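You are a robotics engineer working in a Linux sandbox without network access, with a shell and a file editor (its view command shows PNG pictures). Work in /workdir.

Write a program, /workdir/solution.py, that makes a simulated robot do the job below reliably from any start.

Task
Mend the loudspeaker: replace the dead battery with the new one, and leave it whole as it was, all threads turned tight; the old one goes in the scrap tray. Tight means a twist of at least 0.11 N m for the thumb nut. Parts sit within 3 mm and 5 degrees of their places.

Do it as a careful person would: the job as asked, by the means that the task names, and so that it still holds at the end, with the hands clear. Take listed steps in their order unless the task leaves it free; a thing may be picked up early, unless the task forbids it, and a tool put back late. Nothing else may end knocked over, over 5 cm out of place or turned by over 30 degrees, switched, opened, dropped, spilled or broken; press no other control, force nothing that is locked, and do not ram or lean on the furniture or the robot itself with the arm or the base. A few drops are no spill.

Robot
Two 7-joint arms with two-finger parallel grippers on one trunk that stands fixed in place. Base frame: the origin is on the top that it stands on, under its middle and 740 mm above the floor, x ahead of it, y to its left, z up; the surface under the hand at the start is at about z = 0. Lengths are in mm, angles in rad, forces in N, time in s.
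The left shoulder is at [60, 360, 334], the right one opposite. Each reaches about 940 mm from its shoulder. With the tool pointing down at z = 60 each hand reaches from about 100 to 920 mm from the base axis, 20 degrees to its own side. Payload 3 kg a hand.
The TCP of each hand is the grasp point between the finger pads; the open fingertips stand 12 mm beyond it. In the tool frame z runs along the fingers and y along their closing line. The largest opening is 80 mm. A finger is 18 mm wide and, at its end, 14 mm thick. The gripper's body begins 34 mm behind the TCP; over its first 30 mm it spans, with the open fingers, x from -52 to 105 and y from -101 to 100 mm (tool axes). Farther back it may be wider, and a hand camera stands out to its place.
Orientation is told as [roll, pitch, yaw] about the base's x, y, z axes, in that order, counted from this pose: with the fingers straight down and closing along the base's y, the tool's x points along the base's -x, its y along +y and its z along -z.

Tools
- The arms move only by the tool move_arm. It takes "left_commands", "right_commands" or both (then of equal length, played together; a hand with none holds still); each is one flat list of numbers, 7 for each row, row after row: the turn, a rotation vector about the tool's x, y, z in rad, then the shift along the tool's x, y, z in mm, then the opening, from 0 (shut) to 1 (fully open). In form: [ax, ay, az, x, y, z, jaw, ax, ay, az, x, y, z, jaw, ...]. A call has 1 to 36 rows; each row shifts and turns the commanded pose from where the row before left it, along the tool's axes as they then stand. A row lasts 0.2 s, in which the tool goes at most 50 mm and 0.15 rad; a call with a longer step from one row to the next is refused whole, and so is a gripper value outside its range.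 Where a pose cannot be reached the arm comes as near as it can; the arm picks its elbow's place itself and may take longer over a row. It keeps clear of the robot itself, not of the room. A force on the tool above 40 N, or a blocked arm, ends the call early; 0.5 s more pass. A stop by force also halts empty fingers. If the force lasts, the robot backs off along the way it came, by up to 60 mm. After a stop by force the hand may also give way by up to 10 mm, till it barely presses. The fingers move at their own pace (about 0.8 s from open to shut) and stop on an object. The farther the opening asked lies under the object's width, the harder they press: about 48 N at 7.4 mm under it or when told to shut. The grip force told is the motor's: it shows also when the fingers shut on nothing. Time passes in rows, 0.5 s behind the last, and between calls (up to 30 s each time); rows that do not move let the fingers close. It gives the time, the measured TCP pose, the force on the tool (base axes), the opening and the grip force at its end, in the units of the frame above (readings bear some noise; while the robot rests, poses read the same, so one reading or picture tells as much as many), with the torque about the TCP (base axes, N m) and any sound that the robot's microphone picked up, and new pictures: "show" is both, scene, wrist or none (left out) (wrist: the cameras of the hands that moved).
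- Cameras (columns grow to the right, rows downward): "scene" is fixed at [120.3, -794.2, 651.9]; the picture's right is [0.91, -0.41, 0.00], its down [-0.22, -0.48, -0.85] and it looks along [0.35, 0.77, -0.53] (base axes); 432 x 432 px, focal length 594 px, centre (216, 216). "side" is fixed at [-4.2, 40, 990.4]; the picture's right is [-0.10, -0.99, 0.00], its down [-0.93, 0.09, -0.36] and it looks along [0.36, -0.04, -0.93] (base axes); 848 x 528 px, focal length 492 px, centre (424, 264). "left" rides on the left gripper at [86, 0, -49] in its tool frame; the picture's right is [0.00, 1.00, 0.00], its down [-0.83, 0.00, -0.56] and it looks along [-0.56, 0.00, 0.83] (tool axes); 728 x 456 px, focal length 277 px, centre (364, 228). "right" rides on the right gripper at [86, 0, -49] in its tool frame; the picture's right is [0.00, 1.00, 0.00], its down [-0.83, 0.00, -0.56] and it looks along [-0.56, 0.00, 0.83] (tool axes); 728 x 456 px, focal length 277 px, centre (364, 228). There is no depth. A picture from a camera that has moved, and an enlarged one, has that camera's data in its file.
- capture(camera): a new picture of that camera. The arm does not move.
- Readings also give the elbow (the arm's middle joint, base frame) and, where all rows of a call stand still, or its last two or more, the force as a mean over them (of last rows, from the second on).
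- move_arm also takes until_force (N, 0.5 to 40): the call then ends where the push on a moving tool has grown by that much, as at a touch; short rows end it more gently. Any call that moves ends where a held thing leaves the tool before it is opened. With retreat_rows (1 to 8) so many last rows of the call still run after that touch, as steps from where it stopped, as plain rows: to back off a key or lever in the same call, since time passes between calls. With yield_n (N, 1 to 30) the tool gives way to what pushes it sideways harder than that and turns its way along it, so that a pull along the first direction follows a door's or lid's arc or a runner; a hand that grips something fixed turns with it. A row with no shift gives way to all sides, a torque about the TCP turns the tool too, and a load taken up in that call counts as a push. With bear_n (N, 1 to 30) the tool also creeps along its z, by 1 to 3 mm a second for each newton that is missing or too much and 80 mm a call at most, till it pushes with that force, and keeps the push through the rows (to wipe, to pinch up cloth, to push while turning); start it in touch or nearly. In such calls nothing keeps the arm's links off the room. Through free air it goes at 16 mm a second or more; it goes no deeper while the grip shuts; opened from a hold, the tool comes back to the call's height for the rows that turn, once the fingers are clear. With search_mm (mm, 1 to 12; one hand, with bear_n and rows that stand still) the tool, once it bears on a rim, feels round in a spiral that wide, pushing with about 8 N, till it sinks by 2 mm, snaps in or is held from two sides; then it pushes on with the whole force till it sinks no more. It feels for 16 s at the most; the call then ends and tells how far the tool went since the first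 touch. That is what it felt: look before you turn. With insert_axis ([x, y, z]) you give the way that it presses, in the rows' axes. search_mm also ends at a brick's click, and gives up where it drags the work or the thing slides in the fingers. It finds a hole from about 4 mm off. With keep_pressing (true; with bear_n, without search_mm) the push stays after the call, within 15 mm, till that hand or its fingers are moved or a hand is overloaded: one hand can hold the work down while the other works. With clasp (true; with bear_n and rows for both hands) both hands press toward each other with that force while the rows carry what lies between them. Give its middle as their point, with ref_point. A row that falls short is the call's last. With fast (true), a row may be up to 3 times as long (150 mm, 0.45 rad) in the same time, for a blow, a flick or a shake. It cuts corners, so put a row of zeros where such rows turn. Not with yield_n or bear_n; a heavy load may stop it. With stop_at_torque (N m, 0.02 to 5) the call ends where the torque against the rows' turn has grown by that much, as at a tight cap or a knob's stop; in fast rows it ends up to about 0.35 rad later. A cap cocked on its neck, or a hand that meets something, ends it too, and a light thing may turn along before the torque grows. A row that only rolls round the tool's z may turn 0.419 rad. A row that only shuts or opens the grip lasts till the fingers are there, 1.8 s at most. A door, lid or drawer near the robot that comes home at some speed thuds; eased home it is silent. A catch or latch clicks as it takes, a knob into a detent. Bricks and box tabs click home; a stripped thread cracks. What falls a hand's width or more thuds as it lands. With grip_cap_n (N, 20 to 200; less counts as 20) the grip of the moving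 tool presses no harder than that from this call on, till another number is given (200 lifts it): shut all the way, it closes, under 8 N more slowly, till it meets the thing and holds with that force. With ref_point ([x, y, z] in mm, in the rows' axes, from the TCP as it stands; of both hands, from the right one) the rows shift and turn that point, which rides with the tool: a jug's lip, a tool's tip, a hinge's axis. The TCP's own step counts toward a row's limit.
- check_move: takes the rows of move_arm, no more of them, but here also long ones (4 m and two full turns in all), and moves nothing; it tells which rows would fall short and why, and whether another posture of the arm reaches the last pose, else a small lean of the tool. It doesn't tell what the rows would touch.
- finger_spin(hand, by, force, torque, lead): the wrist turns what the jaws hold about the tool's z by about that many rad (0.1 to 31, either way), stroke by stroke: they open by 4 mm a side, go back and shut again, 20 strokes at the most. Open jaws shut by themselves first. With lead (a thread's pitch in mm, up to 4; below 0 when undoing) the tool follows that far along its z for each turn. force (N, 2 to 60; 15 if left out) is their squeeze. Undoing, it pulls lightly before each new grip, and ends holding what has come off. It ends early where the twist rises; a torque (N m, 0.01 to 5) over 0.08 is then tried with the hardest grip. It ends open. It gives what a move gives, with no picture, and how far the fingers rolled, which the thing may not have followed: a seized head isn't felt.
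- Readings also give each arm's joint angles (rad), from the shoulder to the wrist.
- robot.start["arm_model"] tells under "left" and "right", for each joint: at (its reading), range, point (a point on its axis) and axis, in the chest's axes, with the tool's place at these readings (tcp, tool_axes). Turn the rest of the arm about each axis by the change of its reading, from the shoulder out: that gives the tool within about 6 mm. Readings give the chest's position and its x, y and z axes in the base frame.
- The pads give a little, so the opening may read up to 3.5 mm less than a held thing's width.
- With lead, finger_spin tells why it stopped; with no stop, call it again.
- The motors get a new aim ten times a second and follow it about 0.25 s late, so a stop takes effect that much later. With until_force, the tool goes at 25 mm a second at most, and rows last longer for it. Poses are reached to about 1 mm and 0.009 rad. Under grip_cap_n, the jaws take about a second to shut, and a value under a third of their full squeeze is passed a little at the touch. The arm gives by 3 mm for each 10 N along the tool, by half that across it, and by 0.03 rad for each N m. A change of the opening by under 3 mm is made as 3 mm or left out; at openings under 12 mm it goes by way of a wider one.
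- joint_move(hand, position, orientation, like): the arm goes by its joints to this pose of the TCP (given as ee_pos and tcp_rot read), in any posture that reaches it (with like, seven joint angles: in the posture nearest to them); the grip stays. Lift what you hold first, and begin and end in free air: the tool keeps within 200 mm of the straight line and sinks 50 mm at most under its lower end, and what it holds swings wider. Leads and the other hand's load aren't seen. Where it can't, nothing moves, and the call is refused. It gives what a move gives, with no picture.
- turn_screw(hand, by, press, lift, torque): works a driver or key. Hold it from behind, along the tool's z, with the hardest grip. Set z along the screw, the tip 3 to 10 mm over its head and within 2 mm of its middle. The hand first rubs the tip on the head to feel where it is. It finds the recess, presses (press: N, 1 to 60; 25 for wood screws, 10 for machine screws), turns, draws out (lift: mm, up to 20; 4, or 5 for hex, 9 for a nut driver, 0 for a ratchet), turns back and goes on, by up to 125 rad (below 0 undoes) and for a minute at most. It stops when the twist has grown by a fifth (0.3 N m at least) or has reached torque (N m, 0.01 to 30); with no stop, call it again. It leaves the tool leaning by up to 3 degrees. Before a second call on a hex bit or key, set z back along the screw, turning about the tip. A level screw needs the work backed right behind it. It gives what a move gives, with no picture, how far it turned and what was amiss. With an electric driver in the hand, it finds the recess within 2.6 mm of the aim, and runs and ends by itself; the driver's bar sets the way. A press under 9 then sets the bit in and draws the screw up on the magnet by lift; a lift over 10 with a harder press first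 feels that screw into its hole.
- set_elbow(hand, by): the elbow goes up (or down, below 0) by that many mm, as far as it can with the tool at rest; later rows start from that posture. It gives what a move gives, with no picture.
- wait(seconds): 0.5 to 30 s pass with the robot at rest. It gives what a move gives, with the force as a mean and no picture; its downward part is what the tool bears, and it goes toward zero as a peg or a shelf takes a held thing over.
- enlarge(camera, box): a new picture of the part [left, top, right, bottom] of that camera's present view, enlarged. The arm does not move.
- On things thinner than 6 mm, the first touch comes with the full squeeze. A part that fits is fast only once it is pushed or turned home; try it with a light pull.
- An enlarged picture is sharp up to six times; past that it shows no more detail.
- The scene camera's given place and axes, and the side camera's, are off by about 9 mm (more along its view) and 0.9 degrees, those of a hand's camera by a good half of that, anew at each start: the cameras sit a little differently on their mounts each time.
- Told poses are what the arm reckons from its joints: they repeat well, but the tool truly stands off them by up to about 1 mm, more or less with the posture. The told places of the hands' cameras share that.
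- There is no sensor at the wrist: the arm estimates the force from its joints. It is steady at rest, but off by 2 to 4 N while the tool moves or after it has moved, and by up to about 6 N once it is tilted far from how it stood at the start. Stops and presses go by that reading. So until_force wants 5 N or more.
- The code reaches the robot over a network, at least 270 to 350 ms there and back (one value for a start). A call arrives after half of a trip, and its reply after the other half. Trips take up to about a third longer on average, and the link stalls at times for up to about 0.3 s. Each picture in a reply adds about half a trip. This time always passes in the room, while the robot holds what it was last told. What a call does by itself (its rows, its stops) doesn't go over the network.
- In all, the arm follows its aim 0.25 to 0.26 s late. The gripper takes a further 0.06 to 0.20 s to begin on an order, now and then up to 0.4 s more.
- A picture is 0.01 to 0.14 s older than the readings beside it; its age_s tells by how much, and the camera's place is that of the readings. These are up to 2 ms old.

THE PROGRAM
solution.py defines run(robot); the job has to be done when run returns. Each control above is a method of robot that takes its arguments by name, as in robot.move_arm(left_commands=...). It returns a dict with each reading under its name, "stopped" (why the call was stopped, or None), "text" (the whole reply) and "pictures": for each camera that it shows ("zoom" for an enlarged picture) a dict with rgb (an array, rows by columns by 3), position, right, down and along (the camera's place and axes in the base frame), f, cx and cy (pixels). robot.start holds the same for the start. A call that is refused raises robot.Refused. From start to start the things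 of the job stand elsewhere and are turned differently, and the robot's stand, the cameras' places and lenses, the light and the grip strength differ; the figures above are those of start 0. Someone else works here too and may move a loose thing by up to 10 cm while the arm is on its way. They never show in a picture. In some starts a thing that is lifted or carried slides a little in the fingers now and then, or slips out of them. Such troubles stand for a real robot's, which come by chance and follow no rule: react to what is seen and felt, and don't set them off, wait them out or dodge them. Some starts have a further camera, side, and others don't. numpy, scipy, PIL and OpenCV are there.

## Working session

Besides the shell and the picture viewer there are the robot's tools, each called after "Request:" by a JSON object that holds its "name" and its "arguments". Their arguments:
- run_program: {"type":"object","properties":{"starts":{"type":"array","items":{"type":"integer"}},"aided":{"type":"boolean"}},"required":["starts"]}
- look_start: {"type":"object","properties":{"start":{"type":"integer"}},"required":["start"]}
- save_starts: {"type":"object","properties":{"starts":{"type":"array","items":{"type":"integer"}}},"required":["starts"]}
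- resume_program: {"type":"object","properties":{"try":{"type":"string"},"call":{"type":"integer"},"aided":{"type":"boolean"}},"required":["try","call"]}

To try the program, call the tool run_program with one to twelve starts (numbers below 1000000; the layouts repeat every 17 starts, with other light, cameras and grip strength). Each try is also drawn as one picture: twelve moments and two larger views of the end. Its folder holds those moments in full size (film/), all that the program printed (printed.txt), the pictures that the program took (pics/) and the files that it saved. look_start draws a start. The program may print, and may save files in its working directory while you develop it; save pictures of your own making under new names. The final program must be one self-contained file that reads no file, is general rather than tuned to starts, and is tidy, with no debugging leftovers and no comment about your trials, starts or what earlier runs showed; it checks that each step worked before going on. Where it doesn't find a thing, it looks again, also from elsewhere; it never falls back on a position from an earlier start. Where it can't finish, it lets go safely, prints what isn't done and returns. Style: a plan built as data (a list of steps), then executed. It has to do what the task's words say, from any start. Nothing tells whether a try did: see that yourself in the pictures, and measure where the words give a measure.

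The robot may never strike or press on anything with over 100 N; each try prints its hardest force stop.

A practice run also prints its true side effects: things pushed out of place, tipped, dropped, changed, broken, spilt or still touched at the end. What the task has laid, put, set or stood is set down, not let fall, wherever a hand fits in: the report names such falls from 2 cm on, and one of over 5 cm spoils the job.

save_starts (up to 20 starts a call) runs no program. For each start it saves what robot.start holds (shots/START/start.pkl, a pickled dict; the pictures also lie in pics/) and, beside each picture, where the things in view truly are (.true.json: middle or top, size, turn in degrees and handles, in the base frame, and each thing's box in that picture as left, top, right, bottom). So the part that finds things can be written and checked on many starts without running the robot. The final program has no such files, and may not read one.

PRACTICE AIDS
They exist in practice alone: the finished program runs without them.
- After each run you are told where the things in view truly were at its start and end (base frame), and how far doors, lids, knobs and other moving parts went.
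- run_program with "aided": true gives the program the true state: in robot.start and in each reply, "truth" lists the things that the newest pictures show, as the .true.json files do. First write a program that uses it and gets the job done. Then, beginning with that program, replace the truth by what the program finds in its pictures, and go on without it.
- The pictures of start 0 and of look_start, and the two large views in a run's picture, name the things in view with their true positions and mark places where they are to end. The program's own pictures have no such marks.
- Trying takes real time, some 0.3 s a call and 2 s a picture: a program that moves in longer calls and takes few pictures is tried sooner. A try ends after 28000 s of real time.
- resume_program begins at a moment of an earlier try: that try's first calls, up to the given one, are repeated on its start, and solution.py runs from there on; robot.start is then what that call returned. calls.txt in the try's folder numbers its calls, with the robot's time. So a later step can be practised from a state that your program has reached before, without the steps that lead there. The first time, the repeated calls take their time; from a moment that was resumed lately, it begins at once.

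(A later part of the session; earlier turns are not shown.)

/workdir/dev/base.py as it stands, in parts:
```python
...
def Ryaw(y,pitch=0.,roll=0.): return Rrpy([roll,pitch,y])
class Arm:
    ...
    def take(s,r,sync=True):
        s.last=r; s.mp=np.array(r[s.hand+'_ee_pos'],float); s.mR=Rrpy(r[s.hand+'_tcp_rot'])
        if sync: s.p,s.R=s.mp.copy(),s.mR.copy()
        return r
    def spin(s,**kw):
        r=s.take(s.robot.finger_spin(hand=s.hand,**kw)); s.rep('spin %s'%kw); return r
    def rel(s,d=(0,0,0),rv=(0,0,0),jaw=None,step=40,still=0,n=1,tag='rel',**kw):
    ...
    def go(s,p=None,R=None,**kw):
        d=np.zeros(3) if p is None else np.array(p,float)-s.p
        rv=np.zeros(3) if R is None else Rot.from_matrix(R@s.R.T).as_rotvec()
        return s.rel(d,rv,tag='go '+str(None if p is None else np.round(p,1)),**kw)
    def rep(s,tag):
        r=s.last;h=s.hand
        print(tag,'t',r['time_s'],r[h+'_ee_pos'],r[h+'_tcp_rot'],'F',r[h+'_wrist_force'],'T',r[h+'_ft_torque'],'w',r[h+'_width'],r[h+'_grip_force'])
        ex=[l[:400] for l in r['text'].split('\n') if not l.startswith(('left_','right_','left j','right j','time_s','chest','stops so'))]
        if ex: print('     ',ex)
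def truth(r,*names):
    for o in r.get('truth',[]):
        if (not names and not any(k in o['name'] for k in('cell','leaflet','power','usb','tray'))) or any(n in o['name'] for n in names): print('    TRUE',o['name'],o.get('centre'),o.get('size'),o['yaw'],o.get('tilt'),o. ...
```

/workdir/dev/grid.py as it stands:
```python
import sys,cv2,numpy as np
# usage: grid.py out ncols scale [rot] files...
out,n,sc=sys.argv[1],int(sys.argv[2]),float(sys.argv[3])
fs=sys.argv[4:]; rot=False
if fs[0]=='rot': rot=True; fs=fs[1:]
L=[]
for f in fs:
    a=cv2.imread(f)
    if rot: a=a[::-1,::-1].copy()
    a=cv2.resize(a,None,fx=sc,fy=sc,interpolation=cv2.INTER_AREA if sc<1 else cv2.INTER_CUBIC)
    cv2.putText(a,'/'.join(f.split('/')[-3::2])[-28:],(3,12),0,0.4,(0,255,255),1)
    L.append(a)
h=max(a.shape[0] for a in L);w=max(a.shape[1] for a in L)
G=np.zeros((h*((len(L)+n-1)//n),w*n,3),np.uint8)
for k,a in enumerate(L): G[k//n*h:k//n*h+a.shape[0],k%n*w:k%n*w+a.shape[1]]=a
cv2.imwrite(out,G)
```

View /workdir/v/a.png

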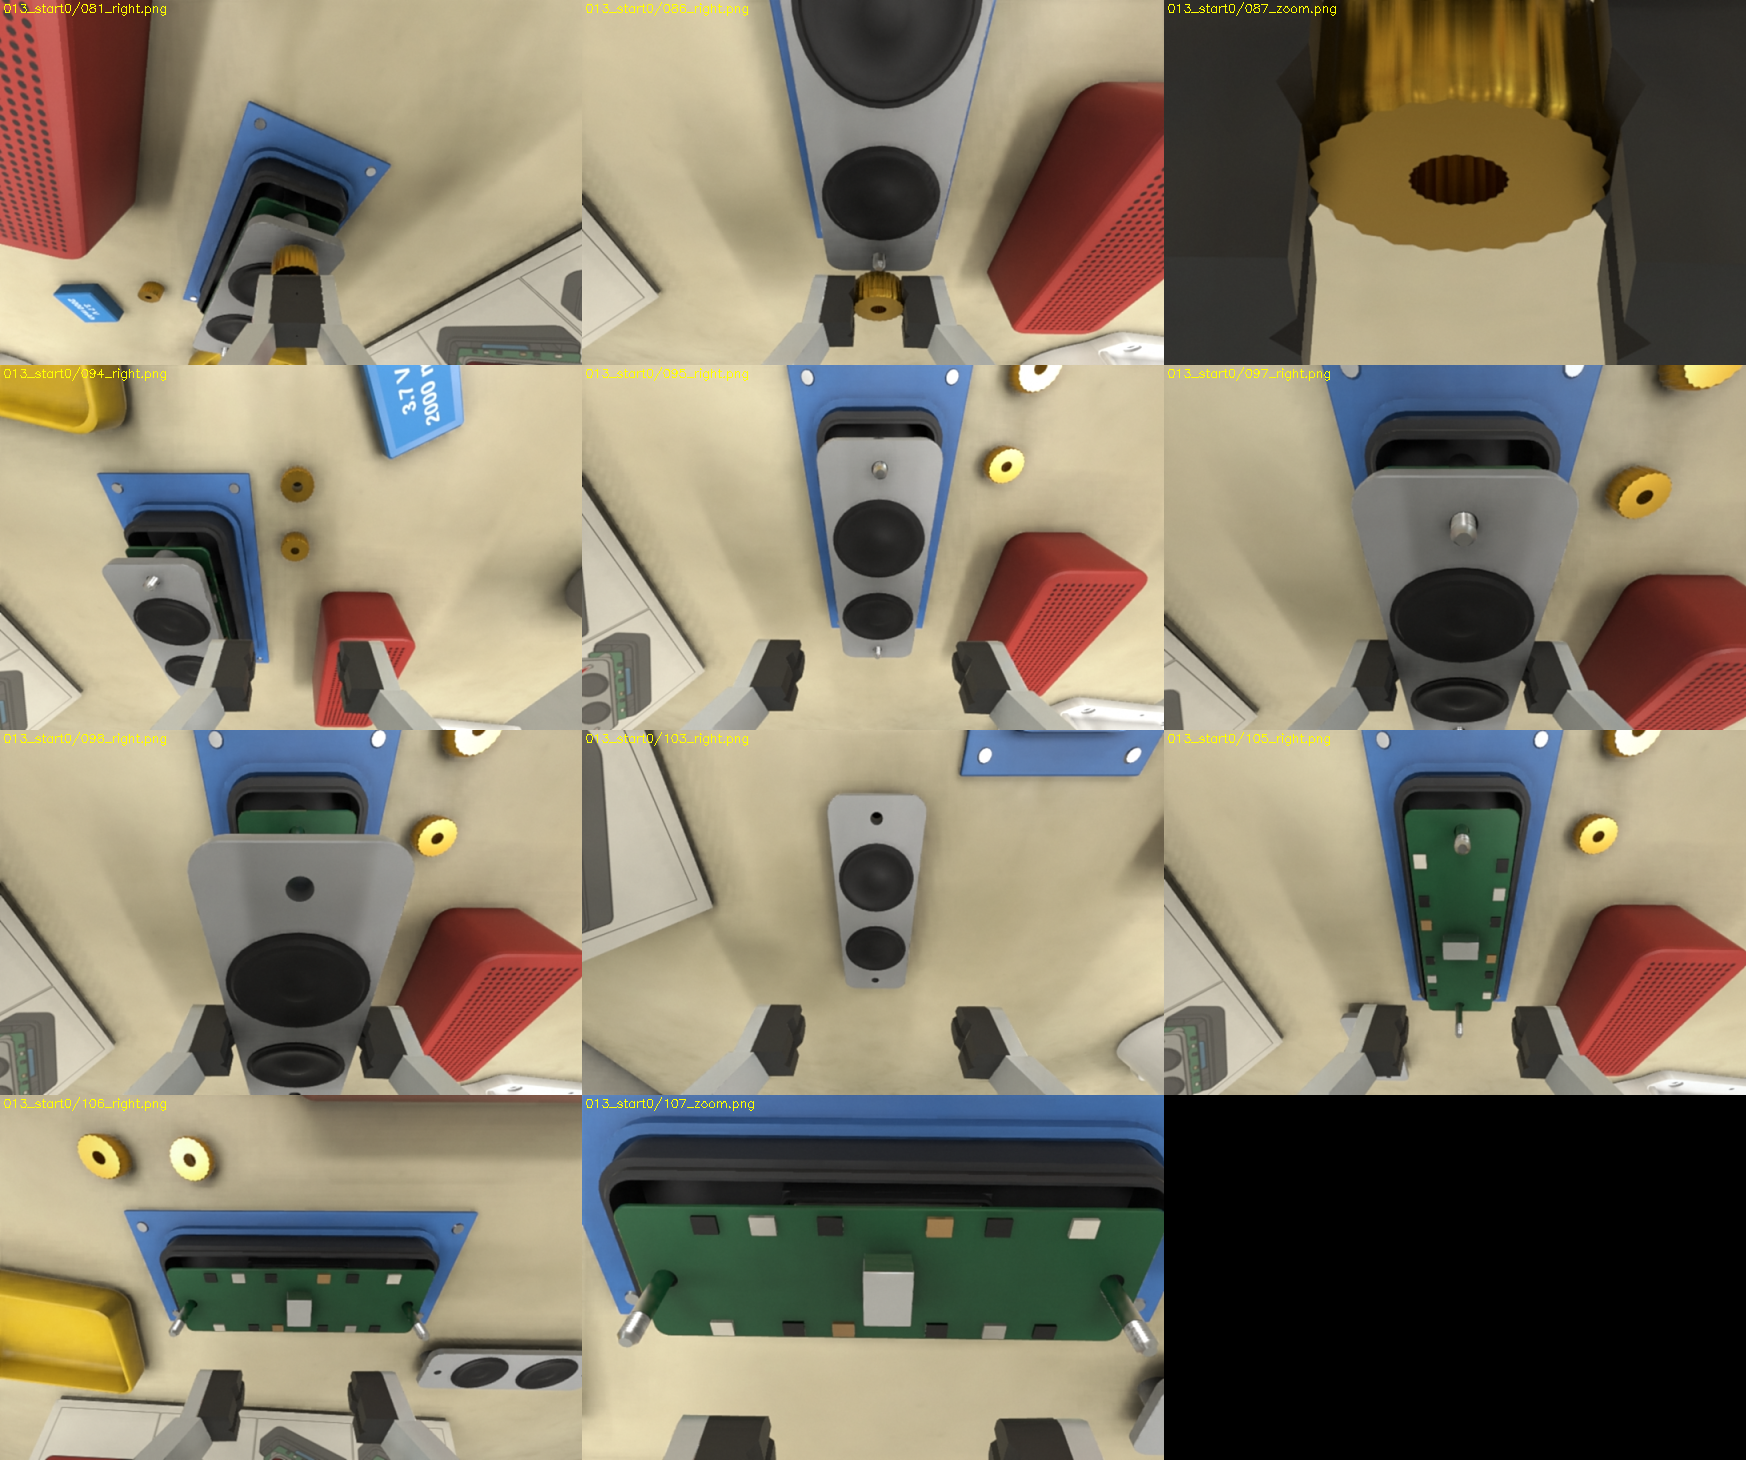

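```bash
cd /workdir; cat dev/base.py > solution.py; cat >> solution.py <<'E'
def down(R,x,y,z,jaw,Rm=None):
    R.go([x,y,95],Rm); R.go([x,y,z+5]); R.rel([0,0,-10],until_force=5,n=5); R.go(jaw=jaw,still=2); r=R.rel([0,0,70],show='wrist'); truth(r,'board','battery')
def run(robot):
    R=Arm(robot,'right',0.3)
    R.go([318,30,44],Ryaw(0)); R.go(jaw=0.04,still=4,show='wrist')
    r=R.rel([0,0,30],n=10,show='wrist'); truth(r,'board','shell')
    down(R,330,215,14.5,0.3)
    r=R.go([318,30,75],jaw=0.55,show='wrist')
    robot.enlarge(camera='right',box=[260,180,480,320])
    r=R.go([318,30,75],Ryaw(H),show='wrist')
    R.go([318,30,35.3]); R.go(jaw=0.32,still=4,show='wrist')
    r=R.rel([0,0,40],n=10,show='wrist'); truth(r,'battery','shell')
    down(R,366,-155,21,0.55)
    r=R.go([318,30,75],Ryaw(H),show='wrist')
    robot.enlarge(camera='right',box=[260,200,480,340])
    R.go([201,-104,75],Ryaw(H+math.radians(28)),jaw=0.6,show='wrist')
    R.go([201,-104,17.5]); R.go(jaw=0.32,still=4,show='wrist'); R.rel([0,0,60])
    R.go([318,30,80],Ryaw(H)); R.go([318,30,42],show='wrist'); R.rel([0,0,-10],until_force=6,n=5)
    R.go(jaw=0.55,still=2); r=R.rel([0,0,40],show='wrist'); truth(r,'battery','shell')
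E
```

```text
(no output)
```

Request:
{"name": "resume_program", "arguments": {"try": "013_start0", "call": 80, "aided": true}}

```text
start 0: the program ran to its end; ended at 433 s after 30 calls; force stops 0; side effects: none; picture: runs/014_start0/film.png
truly, at the start (base frame, mm): new battery middle [201.0, -104.0, 5.0], turned -62.0 degrees; grille cover middle [318.0, 30.0, 40.0], turned -90.0 degrees; scrap tray top [366.0, -155.0, 4.0], turned -103.0 degrees; power bank sleeve middle [468.0, -425.0, 41.0], turned -90.0 degrees; leaflet middle [586.0, -18.0, 133.0], turned -95.0 degrees; upper cell spacer middle [403.0, -490.0, 12.0], turned -90.0 degrees; scrap tray middle [366.0, -155.0, 12.0], turned 77.0 degrees; round cell middle [258.0, -380.0, 36.0], turned -90.0 degrees; lower cell spacer middle [338.0, -490.0, 7.0], turned -90.0 degrees; round cell middle [258.0, -414.0, 36.0], turned -90.0 degrees; round cell middle [258.0, -448.0, 36.0], turned -90.0 degrees; round cell middle [258.0, -482.0, 36.0], turned -90.0 degrees; usb module middle [408.0, -605.0, 6.0], turned -90.0 degrees; leaflet middle [637.0, -690.0, 133.0], turned -90.0 degrees; round cell middle [258.0, -516.0, 36.0], turned -90.0 degrees
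truly, at the end (base frame, mm): new battery middle [318.0, 29.0, 23.0], turned -90.0 degrees; amplifier board middle [330.0, 215.0, 5.0], turned -90.0 degrees; driver plate middle [400.0, 200.0, 8.0], turned -90.0 degrees; thumb nut middle [251.0, -20.0, 5.0], turned 79.0 degrees; thumb nut middle [250.0, -61.0, 5.0], turned 89.0 degrees; grille cover middle [201.0, 100.0, 21.0], turned -90.0 degrees; dead battery middle [366.0, -155.0, 9.0], turned -90.0 degrees; scrap tray top [366.0, -155.0, 4.0], turned -103.0 degrees; speaker back shell middle [318.0, 30.0, 28.0], turned -90.0 degrees; scrap tray middle [366.0, -155.0, 12.0], turned 77.0 degrees; leaflet middle [586.0, -18.0, 133.0], turned -95.0 degrees; round cell middle [258.0, -380.0, 36.0], turned -90.0 degrees; round cell middle [258.0, -414.0, 36.0], turned -90.0 degrees
, 53.0] 
go [ 366 -155   95] t 407.7 [365.6, -155.1, 96.4] [-0.003, 0.007, 1.576] F [-0.3, 1.1, -2.6] T [-0.13, 0.05, -0.13] w 32.6 47.2
go [ 366 -155   26] t 408.9 [366.4, -155.3, 27.2] [-0.004, 0.0, 1.574] F [1.0, 1.2, -0.4] T [-0.1, 0.13, 0.06] w 32.6 46.8
rel t 410.7 [367.0, -154.5, 21.5] [-0.002, 0.002, 1.574] F [1.2, -0.6, -0.2] T [-0.08, 0.18, 0.03] w 32.6 47.4
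      ["stopped in row 5 (right hand): the force on the tool changed by as much as was asked; the commanded pose now lies on the row's line, as far along as the tool got"]
go None t 412.4 [366.5, -155.3, 21.4] [-0.002, 0.0, 1.574] F [1.7, -0.4, -0.3] T [-0.08, 0.27, -0.1] w 43.7 0.1
rel t 413.6 [366.1, -155.2, 90.8] [-0.002, -0.002, 1.574] F [1.2, -0.7, -0.9] T [-0.01, 0.14, -0.09] w 43.7 0.1
    TRUE new battery [201.0, -104.0, 5.0] [50.0, 34.0, 10.0] -62.0 0 [0.0, 10.0] 
    TRUE amplifier board [330.0, 215.0, 5.0] [132.0, 44.0, 9.0] -90.0 0 [0.0, 9.0] 
    TRUE dead battery [366.0, -155.0, 9.0] [50.0, 34.0, 10.0] -90.0 0 [4.0, 14.0] 
go [318  30  75] t 415.6 [318.2, 29.3, 74.6] [-0.003, 0.009, 1.571] F [1.3, -1.4, -1.2] T [0.2, 0.05, -0.08] w 43.7 0.2
go [ 201 -104   75] t 418.4 [200.6, -104.6, 74.7] [0.004, 0.002, 2.054] F [2.1, 1.2, -1.6] T [-0.1, 0.37, -0.09] w 47.7 0.1
go [ 201.  -104.    17.5] t 421.2 [200.7, -103.5, 17.3] [0.002, 0.003, 2.054] F [0.9, -0.4, 1.5] T [0.03, 0.13, -0.07] w 47.7 0.0
go None t 423.2 [200.6, -103.7, 17.5] [0.004, 0.002, 2.054] F [0.7, -0.5, 1.2] T [0.07, 0.1, -0.06] w 32.6 47.0
rel t 424.6 [201.1, -104.2, 77.1] [0.004, 0.002, 2.053] F [-1.1, -0.4, -1.1] T [0.04, 0.0, 0.0] w 32.6 46.9
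go [318  30  80] t 426.5 [318.4, 28.5, 79.4] [-0.002, 0.002, 1.571] F [0.9, 0.0, -1.7] T [-0.03, 0.13, 0.0] w 32.6 47.7
go [318  30  42] t 427.6 [318.0, 29.5, 41.6] [0.0, 0.002, 1.571] F [1.7, 0.0, 0.1] T [0.06, 0.17, 0.02] w 32.6 46.7
rel t 429.6 [317.7, 30.1, 35.3] [0.0, 0.002, 1.571] F [2.2, 0.5, 1.2] T [-0.02, 0.21, 0.06] w 32.6 47.2
      ["stopped in row 5 (right hand): the force on the tool changed by as much as was asked; the commanded pose now lies on the row's line, as far along as the tool got"]
go None t 431.3 [317.7, 30.2, 35.3] [0.0, 0.002, 1.571] F [2.1, 0.3, 0.7] T [-0.02, 0.2, 0.06] w 43.7 0.0
rel t 432.4 [317.9, 28.5, 74.9] [0.0, 0.0, 1.571] F [0.3, -0.2, -0.3] T [0.0, 0.03, -0.1] w 43.7 0.1
    TRUE new battery [318.0, 29.0, 23.0] [50.0, 34.0, 10.0] -90.0 0 [18.0, 28.0] 
    TRUE speaker back shell [318.0, 30.0, 28.0] [150.0, 58.0, 50.0] -90.0 0 [3.0, 53.0]
```

```bash
cd /workdir; cat runs/014_start0/printed.txt | cut -c1-200 | head -28;  python3 dev/grid.py v/a.png 3 0.8 $(ls runs/014_start0/pics/*{zoom,right}.png | sort | tail -n 15 )
```

```text
go [318  30  44] t 379.9 [318.2, 30.0, 44.1] [0.007, 0.003, -0.004] F [0.1, -1.2, 0.2] T [0.11, 0.09, -0.02] w 24.3 0.1
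go None t 382.1 [317.8, 29.7, 43.7] [0.007, 0.003, -0.004] F [-0.3, -0.8, 0.5] T [0.11, 0.07, -0.04] w 11.0 40.2
rel t 385.1 [317.8, 29.2, 73.7] [0.007, 0.003, -0.004] F [-1.7, 0.8, -2.0] T [-0.13, -0.05, -0.14] w 11.0 40.0
    TRUE amplifier board [317.0, 29.0, 64.0] [132.0, 44.0, 9.0] -90.0 0 [59.0, 68.0] 
    TRUE speaker back shell [318.0, 30.0, 28.0] [150.0, 58.0, 50.0] -90.0 0 [3.0, 53.0] 
go [330 215  95] t 387.1 [330.7, 214.8, 95.2] [0.005, 0.004, -0.004] F [0.2, 0.0, -2.1] T [0.02, -0.02, -0.17] w 11.0 39.7
go [330.  215.   19.5] t 388.3 [330.8, 215.1, 20.8] [0.009, 0.002, -0.003] F [1.0, -0.4, 0.3] T [-0.1, 0.22, -0.11] w 11.0 40.3
rel t 390.2 [329.9, 214.9, 14.6] [0.007, 0.004, -0.003] F [0.4, -1.1, -0.5] T [0.09, 0.13, -0.04] w 11.0 40.3
      ["stopped in row 5 (right hand): the force on the tool changed by as much as was asked; the commanded pose now lies on the row's line, as far along as the tool got"]
go None t 391.9 [330.0, 214.9, 14.6] [0.007, 0.004, -0.003] F [0.4, -1.1, -0.4] T [0.09, 0.13, -0.04] w 24.0 0.1
rel t 393.2 [330.1, 214.9, 84.9] [0.007, 0.004, -0.003] F [0.6, 1.0, -0.4] T [-0.07, 0.2, -0.09] w 24.0 0.0
    TRUE new battery [201.0, -104.0, 5.0] [50.0, 34.0, 10.0] -62.0 0 [0.0, 10.0] 
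    TRUE amplifier board [330.0, 215.0, 5.0] [132.0, 44.0, 9.0] -90.0 0 [0.0, 9.0] 
    TRUE dead battery [318.0, 30.0, 23.0] [50.0, 34.0, 10.0] -90.0 0 [18.0, 28.0] 
go [318  30  75] t 395.3 [318.0, 29.5, 75.1] [0.009, 0.004, -0.003] F [1.3, 0.2, -0.9] T [-0.08, 0.24, -0.07] w 44.0 0.0
go [318  30  75] t 399.3 [318.3, 30.2, 75.3] [-0.009, 0.002, 1.571] F [-0.6, 1.0, -0.4] T [-0.11, -0.14, -0.07] w 44.0 0.1
go [318.   30.   35.3] t 400.6 [317.8, 29.8, 35.4] [-0.004, 0.005, 1.578] F [1.0, -2.0, 0.7] T [0.23, 0.15, 0.02] w 44.0 0.0
go None t 402.6 [318.1, 29.7, 35.5] [-0.003, 0.007, 1.576] F [1.0, -2.2, 0.8] T [0.23, 0.15, 0.02] w 32.6 47.2
rel t 405.7 [318.3, 30.0, 75.5] [-0.003, 0.007, 1.576] F [0.7, -0.6, -0.5] T [0.02, 0.09, -0.15] w 32.6 47.4
    TRUE new battery [201.0, -104.0, 5.0] [50.0, 34.0, 10.0] -62.0 0 [0.0, 10.0] 
    TRUE dead battery [318.0, 30.0, 63.0] [50.0, 34.0, 10.0] -90.0 0 [58.0, 68.0] 
    TRUE speaker back shell [318.0, 30.0, 28.0] [150.0, 58.0, 50.0] -90.0 0 [3.0, 53.0] 
go [ 366 -155   95] t 407.7 [365.6, -155.1, 96.4] [-0.003, 0.007, 1.576] F [-0.3, 1.1, -2.6] T [-0.13, 0.05, -0.13] w 32.6 47.2
go [ 366 -155   26] t 408.9 [366.4, -155.3, 27.2] [-0.004, 0.0, 1.574] F [1.0, 1.2, -0.4] T [-0.1, 0.13, 0.06] w 32.6 46.8
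rel t 410.7 [367.0, -154.5, 21.5] [-0.002, 0.002, 1.574] F [1.2, -0.6, -0.2] T [-0.08, 0.18, 0.03] w 32.6 47.4
      ["stopped in row 5 (right hand): the force on the tool changed by as much as was asked; the commanded pose now lies on the row's line, as far along as the tool got"]
go None t 412.4 [366.5, -155.3, 21.4] [-0.002, 0.0, 1.574] F [1.7, -0.4, -0.3] T [-0.08, 0.27, -0.1] w 43.7 0.1
rel t 413.6 [366.1, -155.2, 90.8] [-0.002, -0.002, 1.574] F [1.2, -0.7, -0.9] T [-0.01, 0.14, -0.09] w 43.7 0.1
```

View /workdir/v/a.png

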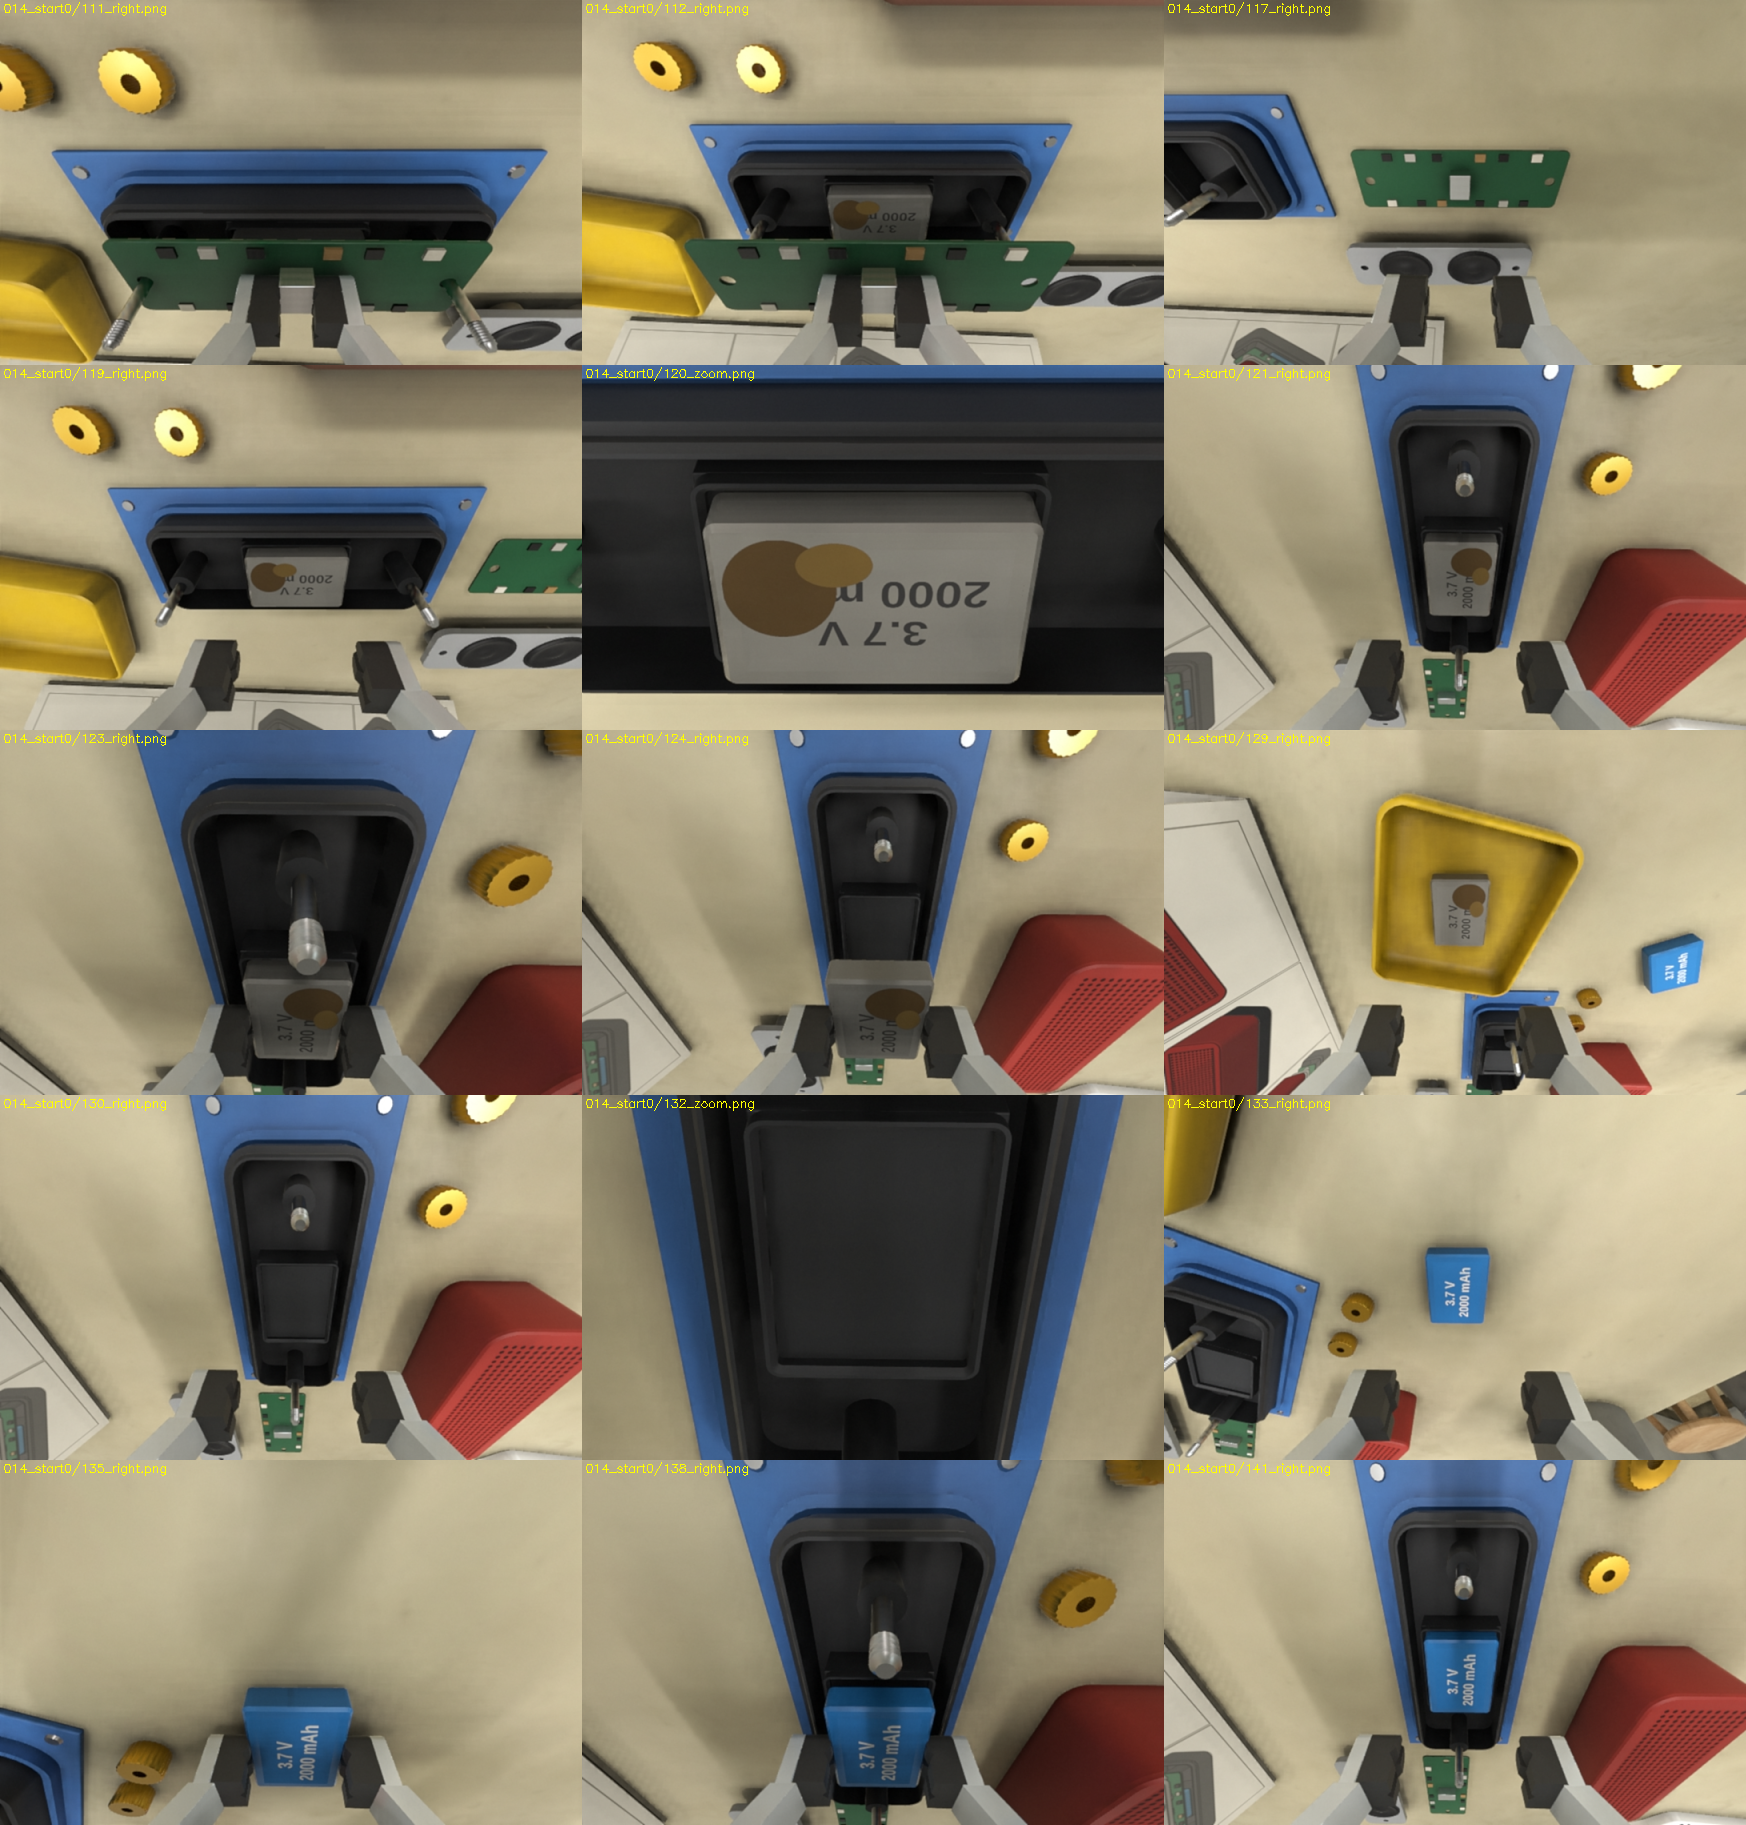

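```bash
cd /workdir; cat dev/base.py > solution.py; cat >> solution.py <<'E'
def own_stroke(R,a,dz,shut,openj,**kw):
    n=int(math.ceil(abs(a)/0.41))
    rows=[[0,0,0,0,0,0,shut]]+[[0,0,a/n,0,0,dz/n,shut]]*n+[[0]*6+[shut]]
    r=R.take(R.robot.move_arm(right_commands=[float(x) for q in rows for x in q],**kw)); R.rep('stroke')
    if r['stopped']: return True
    rows=[[0,0,0,0,0,0,openj]]+[[0,0,-a/n,0,0,0,openj]]*n
    r=R.take(R.robot.move_arm(right_commands=[float(x) for q in rows for x in q],show='wrist')); truth(r,'nut')
def run(robot):
    R=Arm(robot,'right',0.3)
    R.go([330,215,85],Ryaw(0),show='wrist'); R.go([330,215,14.6]); R.go(jaw=0.04,still=3); R.rel([0,0,65])
    R.go([318.5,30.5,72],show='wrist'); R.rel([0,0,-32],until_force=8,n=14); R.go(jaw=0.3,still=2); r=R.rel([0,0,40],show='wrist'); truth(r,'board','shell')
    R.go([399.6,199.6,90],Ryaw(H),jaw=0.72,show='wrist'); R.go([399.6,199.6,21.2]); R.go(jaw=0.48,still=3); R.rel([0,0,65])
    R.go([318,30,78],show='wrist'); R.rel([0,0,-32],until_force=8,n=14); R.go(jaw=0.72,still=2); r=R.rel([0,0,40],show='wrist'); truth(r,'plate','shell')
    R.go([250,-61,80],jaw=0.36,show='wrist'); R.go([250,-61,13.5]); R.go(jaw=0.1,still=3); R.rel([0,0,65])
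    R.go([318,-28,76],Ryaw(math.pi),show='wrist'); R.go([318,-28,70],Ryaw(4.4)); R.rel([0,0,-10],until_force=6,n=8,show='wrist'); R.jaw=0.33; r=R.go(still=2,show='wrist'); truth(r,'nut')
    for i in range(10):
        if own_stroke(R,4.0,0.5,0.1,0.33,stop_at_torque=0.2): break
    r=robot.wait(seconds=1); R.take(r); R.rep('wait'); truth(robot.capture(camera='right'),'nut','shell')
E
```

```text
(no output)
```

Request:
{"name": "resume_program", "arguments": {"try": "014_start0", "call": 110, "aided": true}}

```text
start 0: the program ran to its end; ended at 559 s after 45 calls; force stops 0; side effects: sp nut1 is still touched; picture: runs/015_start0/film.png
truly, at the start (base frame, mm): new battery middle [201.0, -104.0, 5.0], turned -62.0 degrees; grille cover middle [318.0, 30.0, 40.0], turned -90.0 degrees; scrap tray top [366.0, -155.0, 4.0], turned -103.0 degrees; power bank sleeve middle [468.0, -425.0, 41.0], turned -90.0 degrees; leaflet middle [586.0, -18.0, 133.0], turned -95.0 degrees; upper cell spacer middle [403.0, -490.0, 12.0], turned -90.0 degrees; scrap tray middle [366.0, -155.0, 12.0], turned 77.0 degrees; round cell middle [258.0, -380.0, 36.0], turned -90.0 degrees; lower cell spacer middle [338.0, -490.0, 7.0], turned -90.0 degrees; round cell middle [258.0, -414.0, 36.0], turned -90.0 degrees; round cell middle [258.0, -448.0, 36.0], turned -90.0 degrees; round cell middle [258.0, -482.0, 36.0], turned -90.0 degrees; usb module middle [408.0, -605.0, 6.0], turned -90.0 degrees; leaflet middle [637.0, -690.0, 133.0], turned -90.0 degrees; round cell middle [258.0, -516.0, 36.0], turned -90.0 degrees
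truly, at the end (base frame, mm): new battery middle [318.0, 30.0, 23.0], turned -90.0 degrees; amplifier board middle [319.0, 30.0, 34.0], turned -90.0 degrees; driver plate middle [408.0, 255.0, 8.0], turned -112.0 degrees; thumb nut middle [251.0, -20.0, 5.0], turned 79.0 degrees; thumb nut middle [318.0, -28.0, 51.0], turned -89.0 degrees; grille cover middle [201.0, 100.0, 21.0], turned -90.0 degrees; dead battery middle [366.0, -155.0, 9.0], turned -90.0 degrees; scrap tray top [366.0, -155.0, 4.0], turned -103.0 degrees; speaker back shell middle [318.0, 30.0, 28.0], turned -90.0 degrees; scrap tray middle [366.0, -155.0, 12.0], turned 77.0 degrees; leaflet middle [586.0, -18.0, 133.0], turned -95.0 degrees; round cell middle [258.0, -380.0, 36.0], turned -90.0 degrees; round cell middle [258.0, -414.0, 36.0], turned -90.0 degrees; power bank sleeve middle [468.0, -425.0, 41.0], turned -90.0 degrees; round cell middle [258.0, -448.0, 36.0], turned -90.0 degrees
0] 154.0 0 [50.0, 60.0] 
stroke t 501.7 [318.5, -27.8, 64.7] [0.002, -0.001, 0.394] F [-1.6, -1.5, 3.0] T [-0.04, 0.03, -0.14] w 16.6 42.6
    TRUE thumb nut [251.0, -20.0, 5.0] [18.0, 17.0, 10.0] 79.0 0 [0.0, 10.0] 
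    TRUE thumb nut [318.0, -28.0, 55.0] [18.0, 17.0, 10.0] -77.0 0 [50.0, 59.0] 
stroke t 508.7 [318.3, -27.7, 64.0] [0.002, -0.002, 0.4] F [0.2, -1.9, 7.4] T [-0.03, 0.26, -0.14] w 16.3 42.5
    TRUE thumb nut [251.0, -20.0, 5.0] [18.0, 17.0, 10.0] 79.0 0 [0.0, 10.0] 
    TRUE thumb nut [318.0, -28.0, 54.0] [18.0, 17.0, 10.0] 57.0 0 [49.0, 59.0] 
stroke t 519.6 [319.0, -27.9, 61.5] [0.002, 0.001, 0.396] F [0.3, 0.8, 3.7] T [-0.08, 0.17, -0.02] w 17.0 39.0
    TRUE thumb nut [251.0, -20.0, 5.0] [18.0, 17.0, 10.0] 79.0 0 [0.0, 10.0] 
    TRUE thumb nut [318.0, -28.0, 54.0] [18.0, 17.0, 10.0] -171.0 0 [49.0, 58.0] 
stroke t 526.8 [318.6, -27.7, 60.6] [0.002, 0.002, 0.398] F [-3.6, -0.2, 6.0] T [-0.06, 0.09, 0.07] w 16.5 41.3
    TRUE thumb nut [251.0, -20.0, 5.0] [18.0, 17.0, 10.0] 79.0 0 [0.0, 10.0] 
    TRUE thumb nut [318.0, -28.0, 53.0] [18.0, 17.0, 10.0] -46.0 0 [48.0, 58.0] 
stroke t 534.2 [318.1, -27.8, 60.2] [0.002, 0.0, 0.4] F [-4.1, -2.4, 6.3] T [0.25, 0.08, -0.01] w 16.5 35.9
    TRUE thumb nut [251.0, -20.0, 5.0] [18.0, 17.0, 10.0] 79.0 0 [0.0, 10.0] 
    TRUE thumb nut [318.0, -28.0, 53.0] [18.0, 17.0, 10.0] 93.0 0 [48.0, 57.0] 
stroke t 541.6 [319.1, -27.6, 58.8] [0.002, 0.003, 0.398] F [-2.7, -2.4, 5.9] T [0.16, 0.2, -0.09] w 17.0 47.2
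    TRUE thumb nut [251.0, -20.0, 5.0] [18.0, 17.0, 10.0] 79.0 0 [0.0, 10.0] 
    TRUE thumb nut [318.0, -28.0, 52.0] [18.0, 17.0, 10.0] -136.0 0 [47.0, 57.0] 
stroke t 549.5 [318.6, -27.6, 58.0] [0.004, 0.0, 0.4] F [-2.7, -1.9, 5.6] T [0.11, 0.08, -0.06] w 16.5 41.5
    TRUE thumb nut [251.0, -20.0, 5.0] [18.0, 17.0, 10.0] 79.0 0 [0.0, 10.0] 
    TRUE thumb nut [318.0, -28.0, 52.0] [18.0, 17.0, 10.0] -10.0 0 [47.0, 56.0] 
stroke t 556.3 [319.2, -28.2, 57.2] [0.0, -0.002, 2.522] F [0.9, -1.4, 2.0] T [0.24, 0.04, -0.01] w 17.0 47.2
      ['stopped in row 8 (right hand): the torque grew by the amount asked; the commanded pose is now the measured one']
wait t 558.1 [319.1, -28.2, 57.2] [0.0, -0.003, 2.511] F [-0.1, -0.8, 0.7] T [0.14, 0.09, 0.06] w 17.0 47.4
    TRUE thumb nut [251.0, -20.0, 5.0] [18.0, 17.0, 10.0] 79.0 0 [0.0, 10.0] 
    TRUE thumb nut [318.0, -28.0, 51.0] [18.0, 17.0, 10.0] -89.0 0 [47.0, 56.0] 
    TRUE speaker back shell [318.0, 30.0, 28.0] [150.0, 58.0, 50.0] -90.0 0 [3.0, 53.0]
```

```bash
cd /workdir; cat runs/015_start0/printed.txt | cut -c1-200 | head -48
```

```text
go [330 215  85] t 436.1 [331.1, 215.8, 84.5] [-0.007, 0.0, -0.007] F [0.4, -0.5, 0.4] T [-0.06, 0.08, -0.06] w 23.7 0.1
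go [330.  215.   14.6] t 437.5 [330.3, 215.6, 14.5] [-0.002, 0.0, -0.002] F [2.6, -1.9, -0.2] T [0.18, 0.23, -0.12] w 23.7 0.0
go None t 439.4 [330.4, 215.4, 14.3] [0.0, 0.0, -0.002] F [2.3, -1.8, -0.1] T [0.21, 0.21, -0.13] w 11.0 36.8
rel t 440.6 [330.8, 215.3, 79.8] [0.0, 0.0, -0.004] F [-0.6, -0.8, -0.2] T [0.05, -0.05, -0.17] w 11.0 37.6
go [318.5  30.5  72. ] t 442.5 [317.8, 30.3, 71.5] [0.0, 0.0, -0.002] F [0.0, 0.0, -1.9] T [-0.04, 0.04, -0.16] w 11.0 37.0
rel t 446.4 [318.0, 31.4, 43.1] [0.0, 0.0, -0.002] F [1.5, -1.7, -1.3] T [0.14, 0.09, 0.0] w 11.0 37.4
      ["stopped in row 14 (right hand): the force on the tool changed by as much as was asked; the commanded pose now lies on the row's line, as far along as the tool got"]
go None t 448.1 [318.1, 31.4, 43.1] [0.0, 0.0, -0.002] F [1.7, -1.9, -1.8] T [0.17, 0.07, 0.02] w 24.2 0.0
rel t 449.2 [318.5, 31.0, 83.4] [0.002, -0.002, -0.004] F [-0.6, 2.2, -2.0] T [-0.29, -0.07, -0.25] w 24.2 0.1
    TRUE amplifier board [317.0, 31.0, 34.0] [132.0, 44.0, 9.0] -90.0 0 [29.0, 38.0] 
    TRUE speaker back shell [318.0, 30.0, 28.0] [150.0, 58.0, 50.0] -90.0 0 [3.0, 53.0] 
go [399.6 199.6  90. ] t 452.6 [400.0, 199.3, 89.6] [-0.002, 0.003, 1.573] F [1.1, -0.9, -0.8] T [0.14, 0.11, -0.11] w 58.1 0.0
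go [399.6 199.6  21.2] t 453.9 [400.1, 198.8, 20.9] [-0.002, 0.002, 1.569] F [-0.3, -1.9, -0.1] T [0.13, -0.02, 0.01] w 58.1 0.1
go None t 455.8 [400.2, 198.6, 21.2] [-0.002, 0.0, 1.569] F [-0.4, -1.9, -0.4] T [0.11, -0.03, -0.01] w 38.1 0.1
rel t 457.0 [399.9, 198.7, 85.8] [-0.002, 0.0, 1.569] F [0.7, -1.1, -2.6] T [0.02, 0.16, -0.15] w 38.1 0.0
go [318  30  78] t 458.9 [317.9, 29.7, 78.0] [-0.004, -0.004, 1.569] F [2.6, -0.8, 0.4] T [0.1, 0.45, 0.01] w 38.1 0.0
rel t 462.7 [318.6, 29.7, 45.9] [-0.002, 0.0, 1.569] F [0.6, -1.2, -0.5] T [0.13, 0.08, 0.04] w 38.1 0.0
go None t 464.4 [318.6, 29.8, 46.0] [-0.004, 0.0, 1.569] F [0.6, -1.3, -0.5] T [0.14, 0.09, 0.05] w 58.1 0.0
rel t 466.1 [318.6, 30.9, 86.8] [-0.002, 0.0, 1.569] F [-1.5, -0.8, -0.3] T [0.14, -0.21, -0.13] w 58.1 0.0
    TRUE driver plate [408.0, 255.0, 8.0] [136.0, 46.0, 16.0] -112.0 0 [0.0, 16.0] 
    TRUE speaker back shell [318.0, 30.0, 28.0] [150.0, 58.0, 50.0] -90.0 0 [3.0, 53.0] 
go [250 -61  80] t 467.7 [250.2, -60.6, 80.8] [-0.005, -0.004, 1.567] F [-0.7, -0.3, -1.0] T [-0.05, 0.03, -0.08] w 29.1 0.1
go [250.  -61.   13.5] t 469.1 [249.7, -60.3, 15.2] [-0.005, 0.0, 1.571] F [-0.4, -0.2, 2.3] T [0.08, -0.12, -0.04] w 29.1 0.6
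go None t 471.1 [250.6, -60.8, 14.5] [-0.005, -0.002, 1.571] F [-1.1, -0.7, 4.2] T [-0.07, 0.06, 0.0] w 16.3 42.6
rel t 472.6 [250.7, -60.7, 79.3] [0.0, 0.003, 1.569] F [2.3, -1.1, -2.2] T [0.04, 0.34, -0.14] w 16.3 42.6
go [318 -28  76] t 475.9 [318.7, -27.1, 77.0] [0.0, 0.0, 3.138] F [1.5, -1.5, 0.7] T [0.08, 0.26, 0.0] w 16.3 42.3
go [318 -28  70] t 479.4 [318.4, -27.6, 70.8] [-0.002, -0.003, -1.889] F [-0.9, -0.7, 0.6] T [0.07, -0.05, -0.03] w 16.3 42.5
rel t 481.7 [318.7, -27.4, 66.2] [0.005, -0.004, -1.888] F [0.7, -1.6, 1.5] T [0.14, 0.28, 0.0] w 16.3 42.3
      ["stopped in row 7 (right hand): the force on the tool changed by as much as was asked; the commanded pose now lies on the row's line, as far along as the tool got"]
go None t 483.6 [318.7, -27.4, 66.2] [0.005, -0.004, -1.888] F [1.1, -1.4, 1.0] T [0.09, 0.21, 0.0] w 26.4 0.0
    TRUE thumb nut [251.0, -20.0, 5.0] [18.0, 17.0, 10.0] 79.0 0 [0.0, 10.0] 
    TRUE thumb nut [318.0, -28.0, 56.0] [18.0, 17.0, 10.0] -108.0 0 [51.0, 61.0] 
stroke t 487.2 [318.0, -27.9, 66.7] [0.0, -0.002, 0.396] F [-2.6, -2.2, 5.2] T [0.01, -0.07, -0.12] w 16.2 35.5
    TRUE thumb nut [251.0, -20.0, 5.0] [18.0, 17.0, 10.0] 79.0 0 [0.0, 10.0] 
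    TRUE thumb nut [318.0, -28.0, 56.0] [18.0, 17.0, 10.0] 23.0 0 [51.0, 60.0] 
stroke t 494.6 [318.1, -28.0, 65.1] [0.002, -0.002, 0.391] F [1.0, -2.8, 3.9] T [0.06, 0.3, -0.05] w 17.0 41.0
    TRUE thumb nut [251.0, -20.0, 5.0] [18.0, 17.0, 10.0] 79.0 0 [0.0, 10.0] 
    TRUE thumb nut [318.0, -28.0, 55.0] [18.0, 17.0, 10.0] 154.0 0 [50.0, 60.0] 
stroke t 501.7 [318.5, -27.8, 64.7] [0.002, -0.001, 0.394] F [-1.6, -1.5, 3.0] T [-0.04, 0.03, -0.14] w 16.6 42.6
    TRUE thumb nut [251.0, -20.0, 5.0] [18.0, 17.0, 10.0] 79.0 0 [0.0, 10.0] 
    TRUE thumb nut [318.0, -28.0, 55.0] [18.0, 17.0, 10.0] -77.0 0 [50.0, 59.0] 
stroke t 508.7 [318.3, -27.7, 64.0] [0.002, -0.002, 0.4] F [0.2, -1.9, 7.4] T [-0.03, 0.26, -0.14] w 16.3 42.5
    TRUE thumb nut [251.0, -20.0, 5.0] [18.0, 17.0, 10.0] 79.0 0 [0.0, 10.0] 
    TRUE thumb nut [318.0, -28.0, 54.0] [18.0, 17.0, 10.0] 57.0 0 [49.0, 59.0] 
stroke t 519.6 [319.0, -27.9, 61.5] [0.002, 0.001, 0.396] F [0.3, 0.8, 3.7] T [-0.08, 0.17, -0.02] w 17.0 39.0
    TRUE thumb nut [251.0, -20.0, 5.0] [18.0, 17.0, 10.0] 79.0 0 [0.0, 10.0] 
    TRUE thumb nut [318.0, -28.0, 54.0] [18.0, 17.0, 10.0] -171.0 0 [49.0, 58.0] 
stroke t 526.8 [318.6, -27.7, 60.6] [0.002, 0.002, 0.398] F [-3.6, -0.2, 6.0] T [-0.06, 0.09, 0.07] w 16.5 41.3
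```

```bash
cd /workdir; cat dev/base.py > solution.py; cat >> solution.py <<'E'
def run(robot):
    R=Arm(robot,'right',0.1)
    for i in range(8):
        R.rel(rv=[0,0,-0.008],still=3)
    truth(robot.capture(camera='right'),'nut','shell')
    R.rel(rv=[0,0,-0.3],n=15,still=3)
    truth(robot.capture(camera='right'),'nut','shell')
    for i in range(8):
        R.rel(rv=[0,0,0.012],still=3)
    truth(robot.capture(camera='right'),'nut','shell')
    R.rel(rv=[0,0,0.5],n=10,still=3)
    truth(robot.capture(camera='right'),'nut','shell')
    r=R.spin(by=2,lead=0.8,torque=0.2)
    truth(robot.capture(camera='right'),'nut','shell')
E
```

```text
(no output)
```

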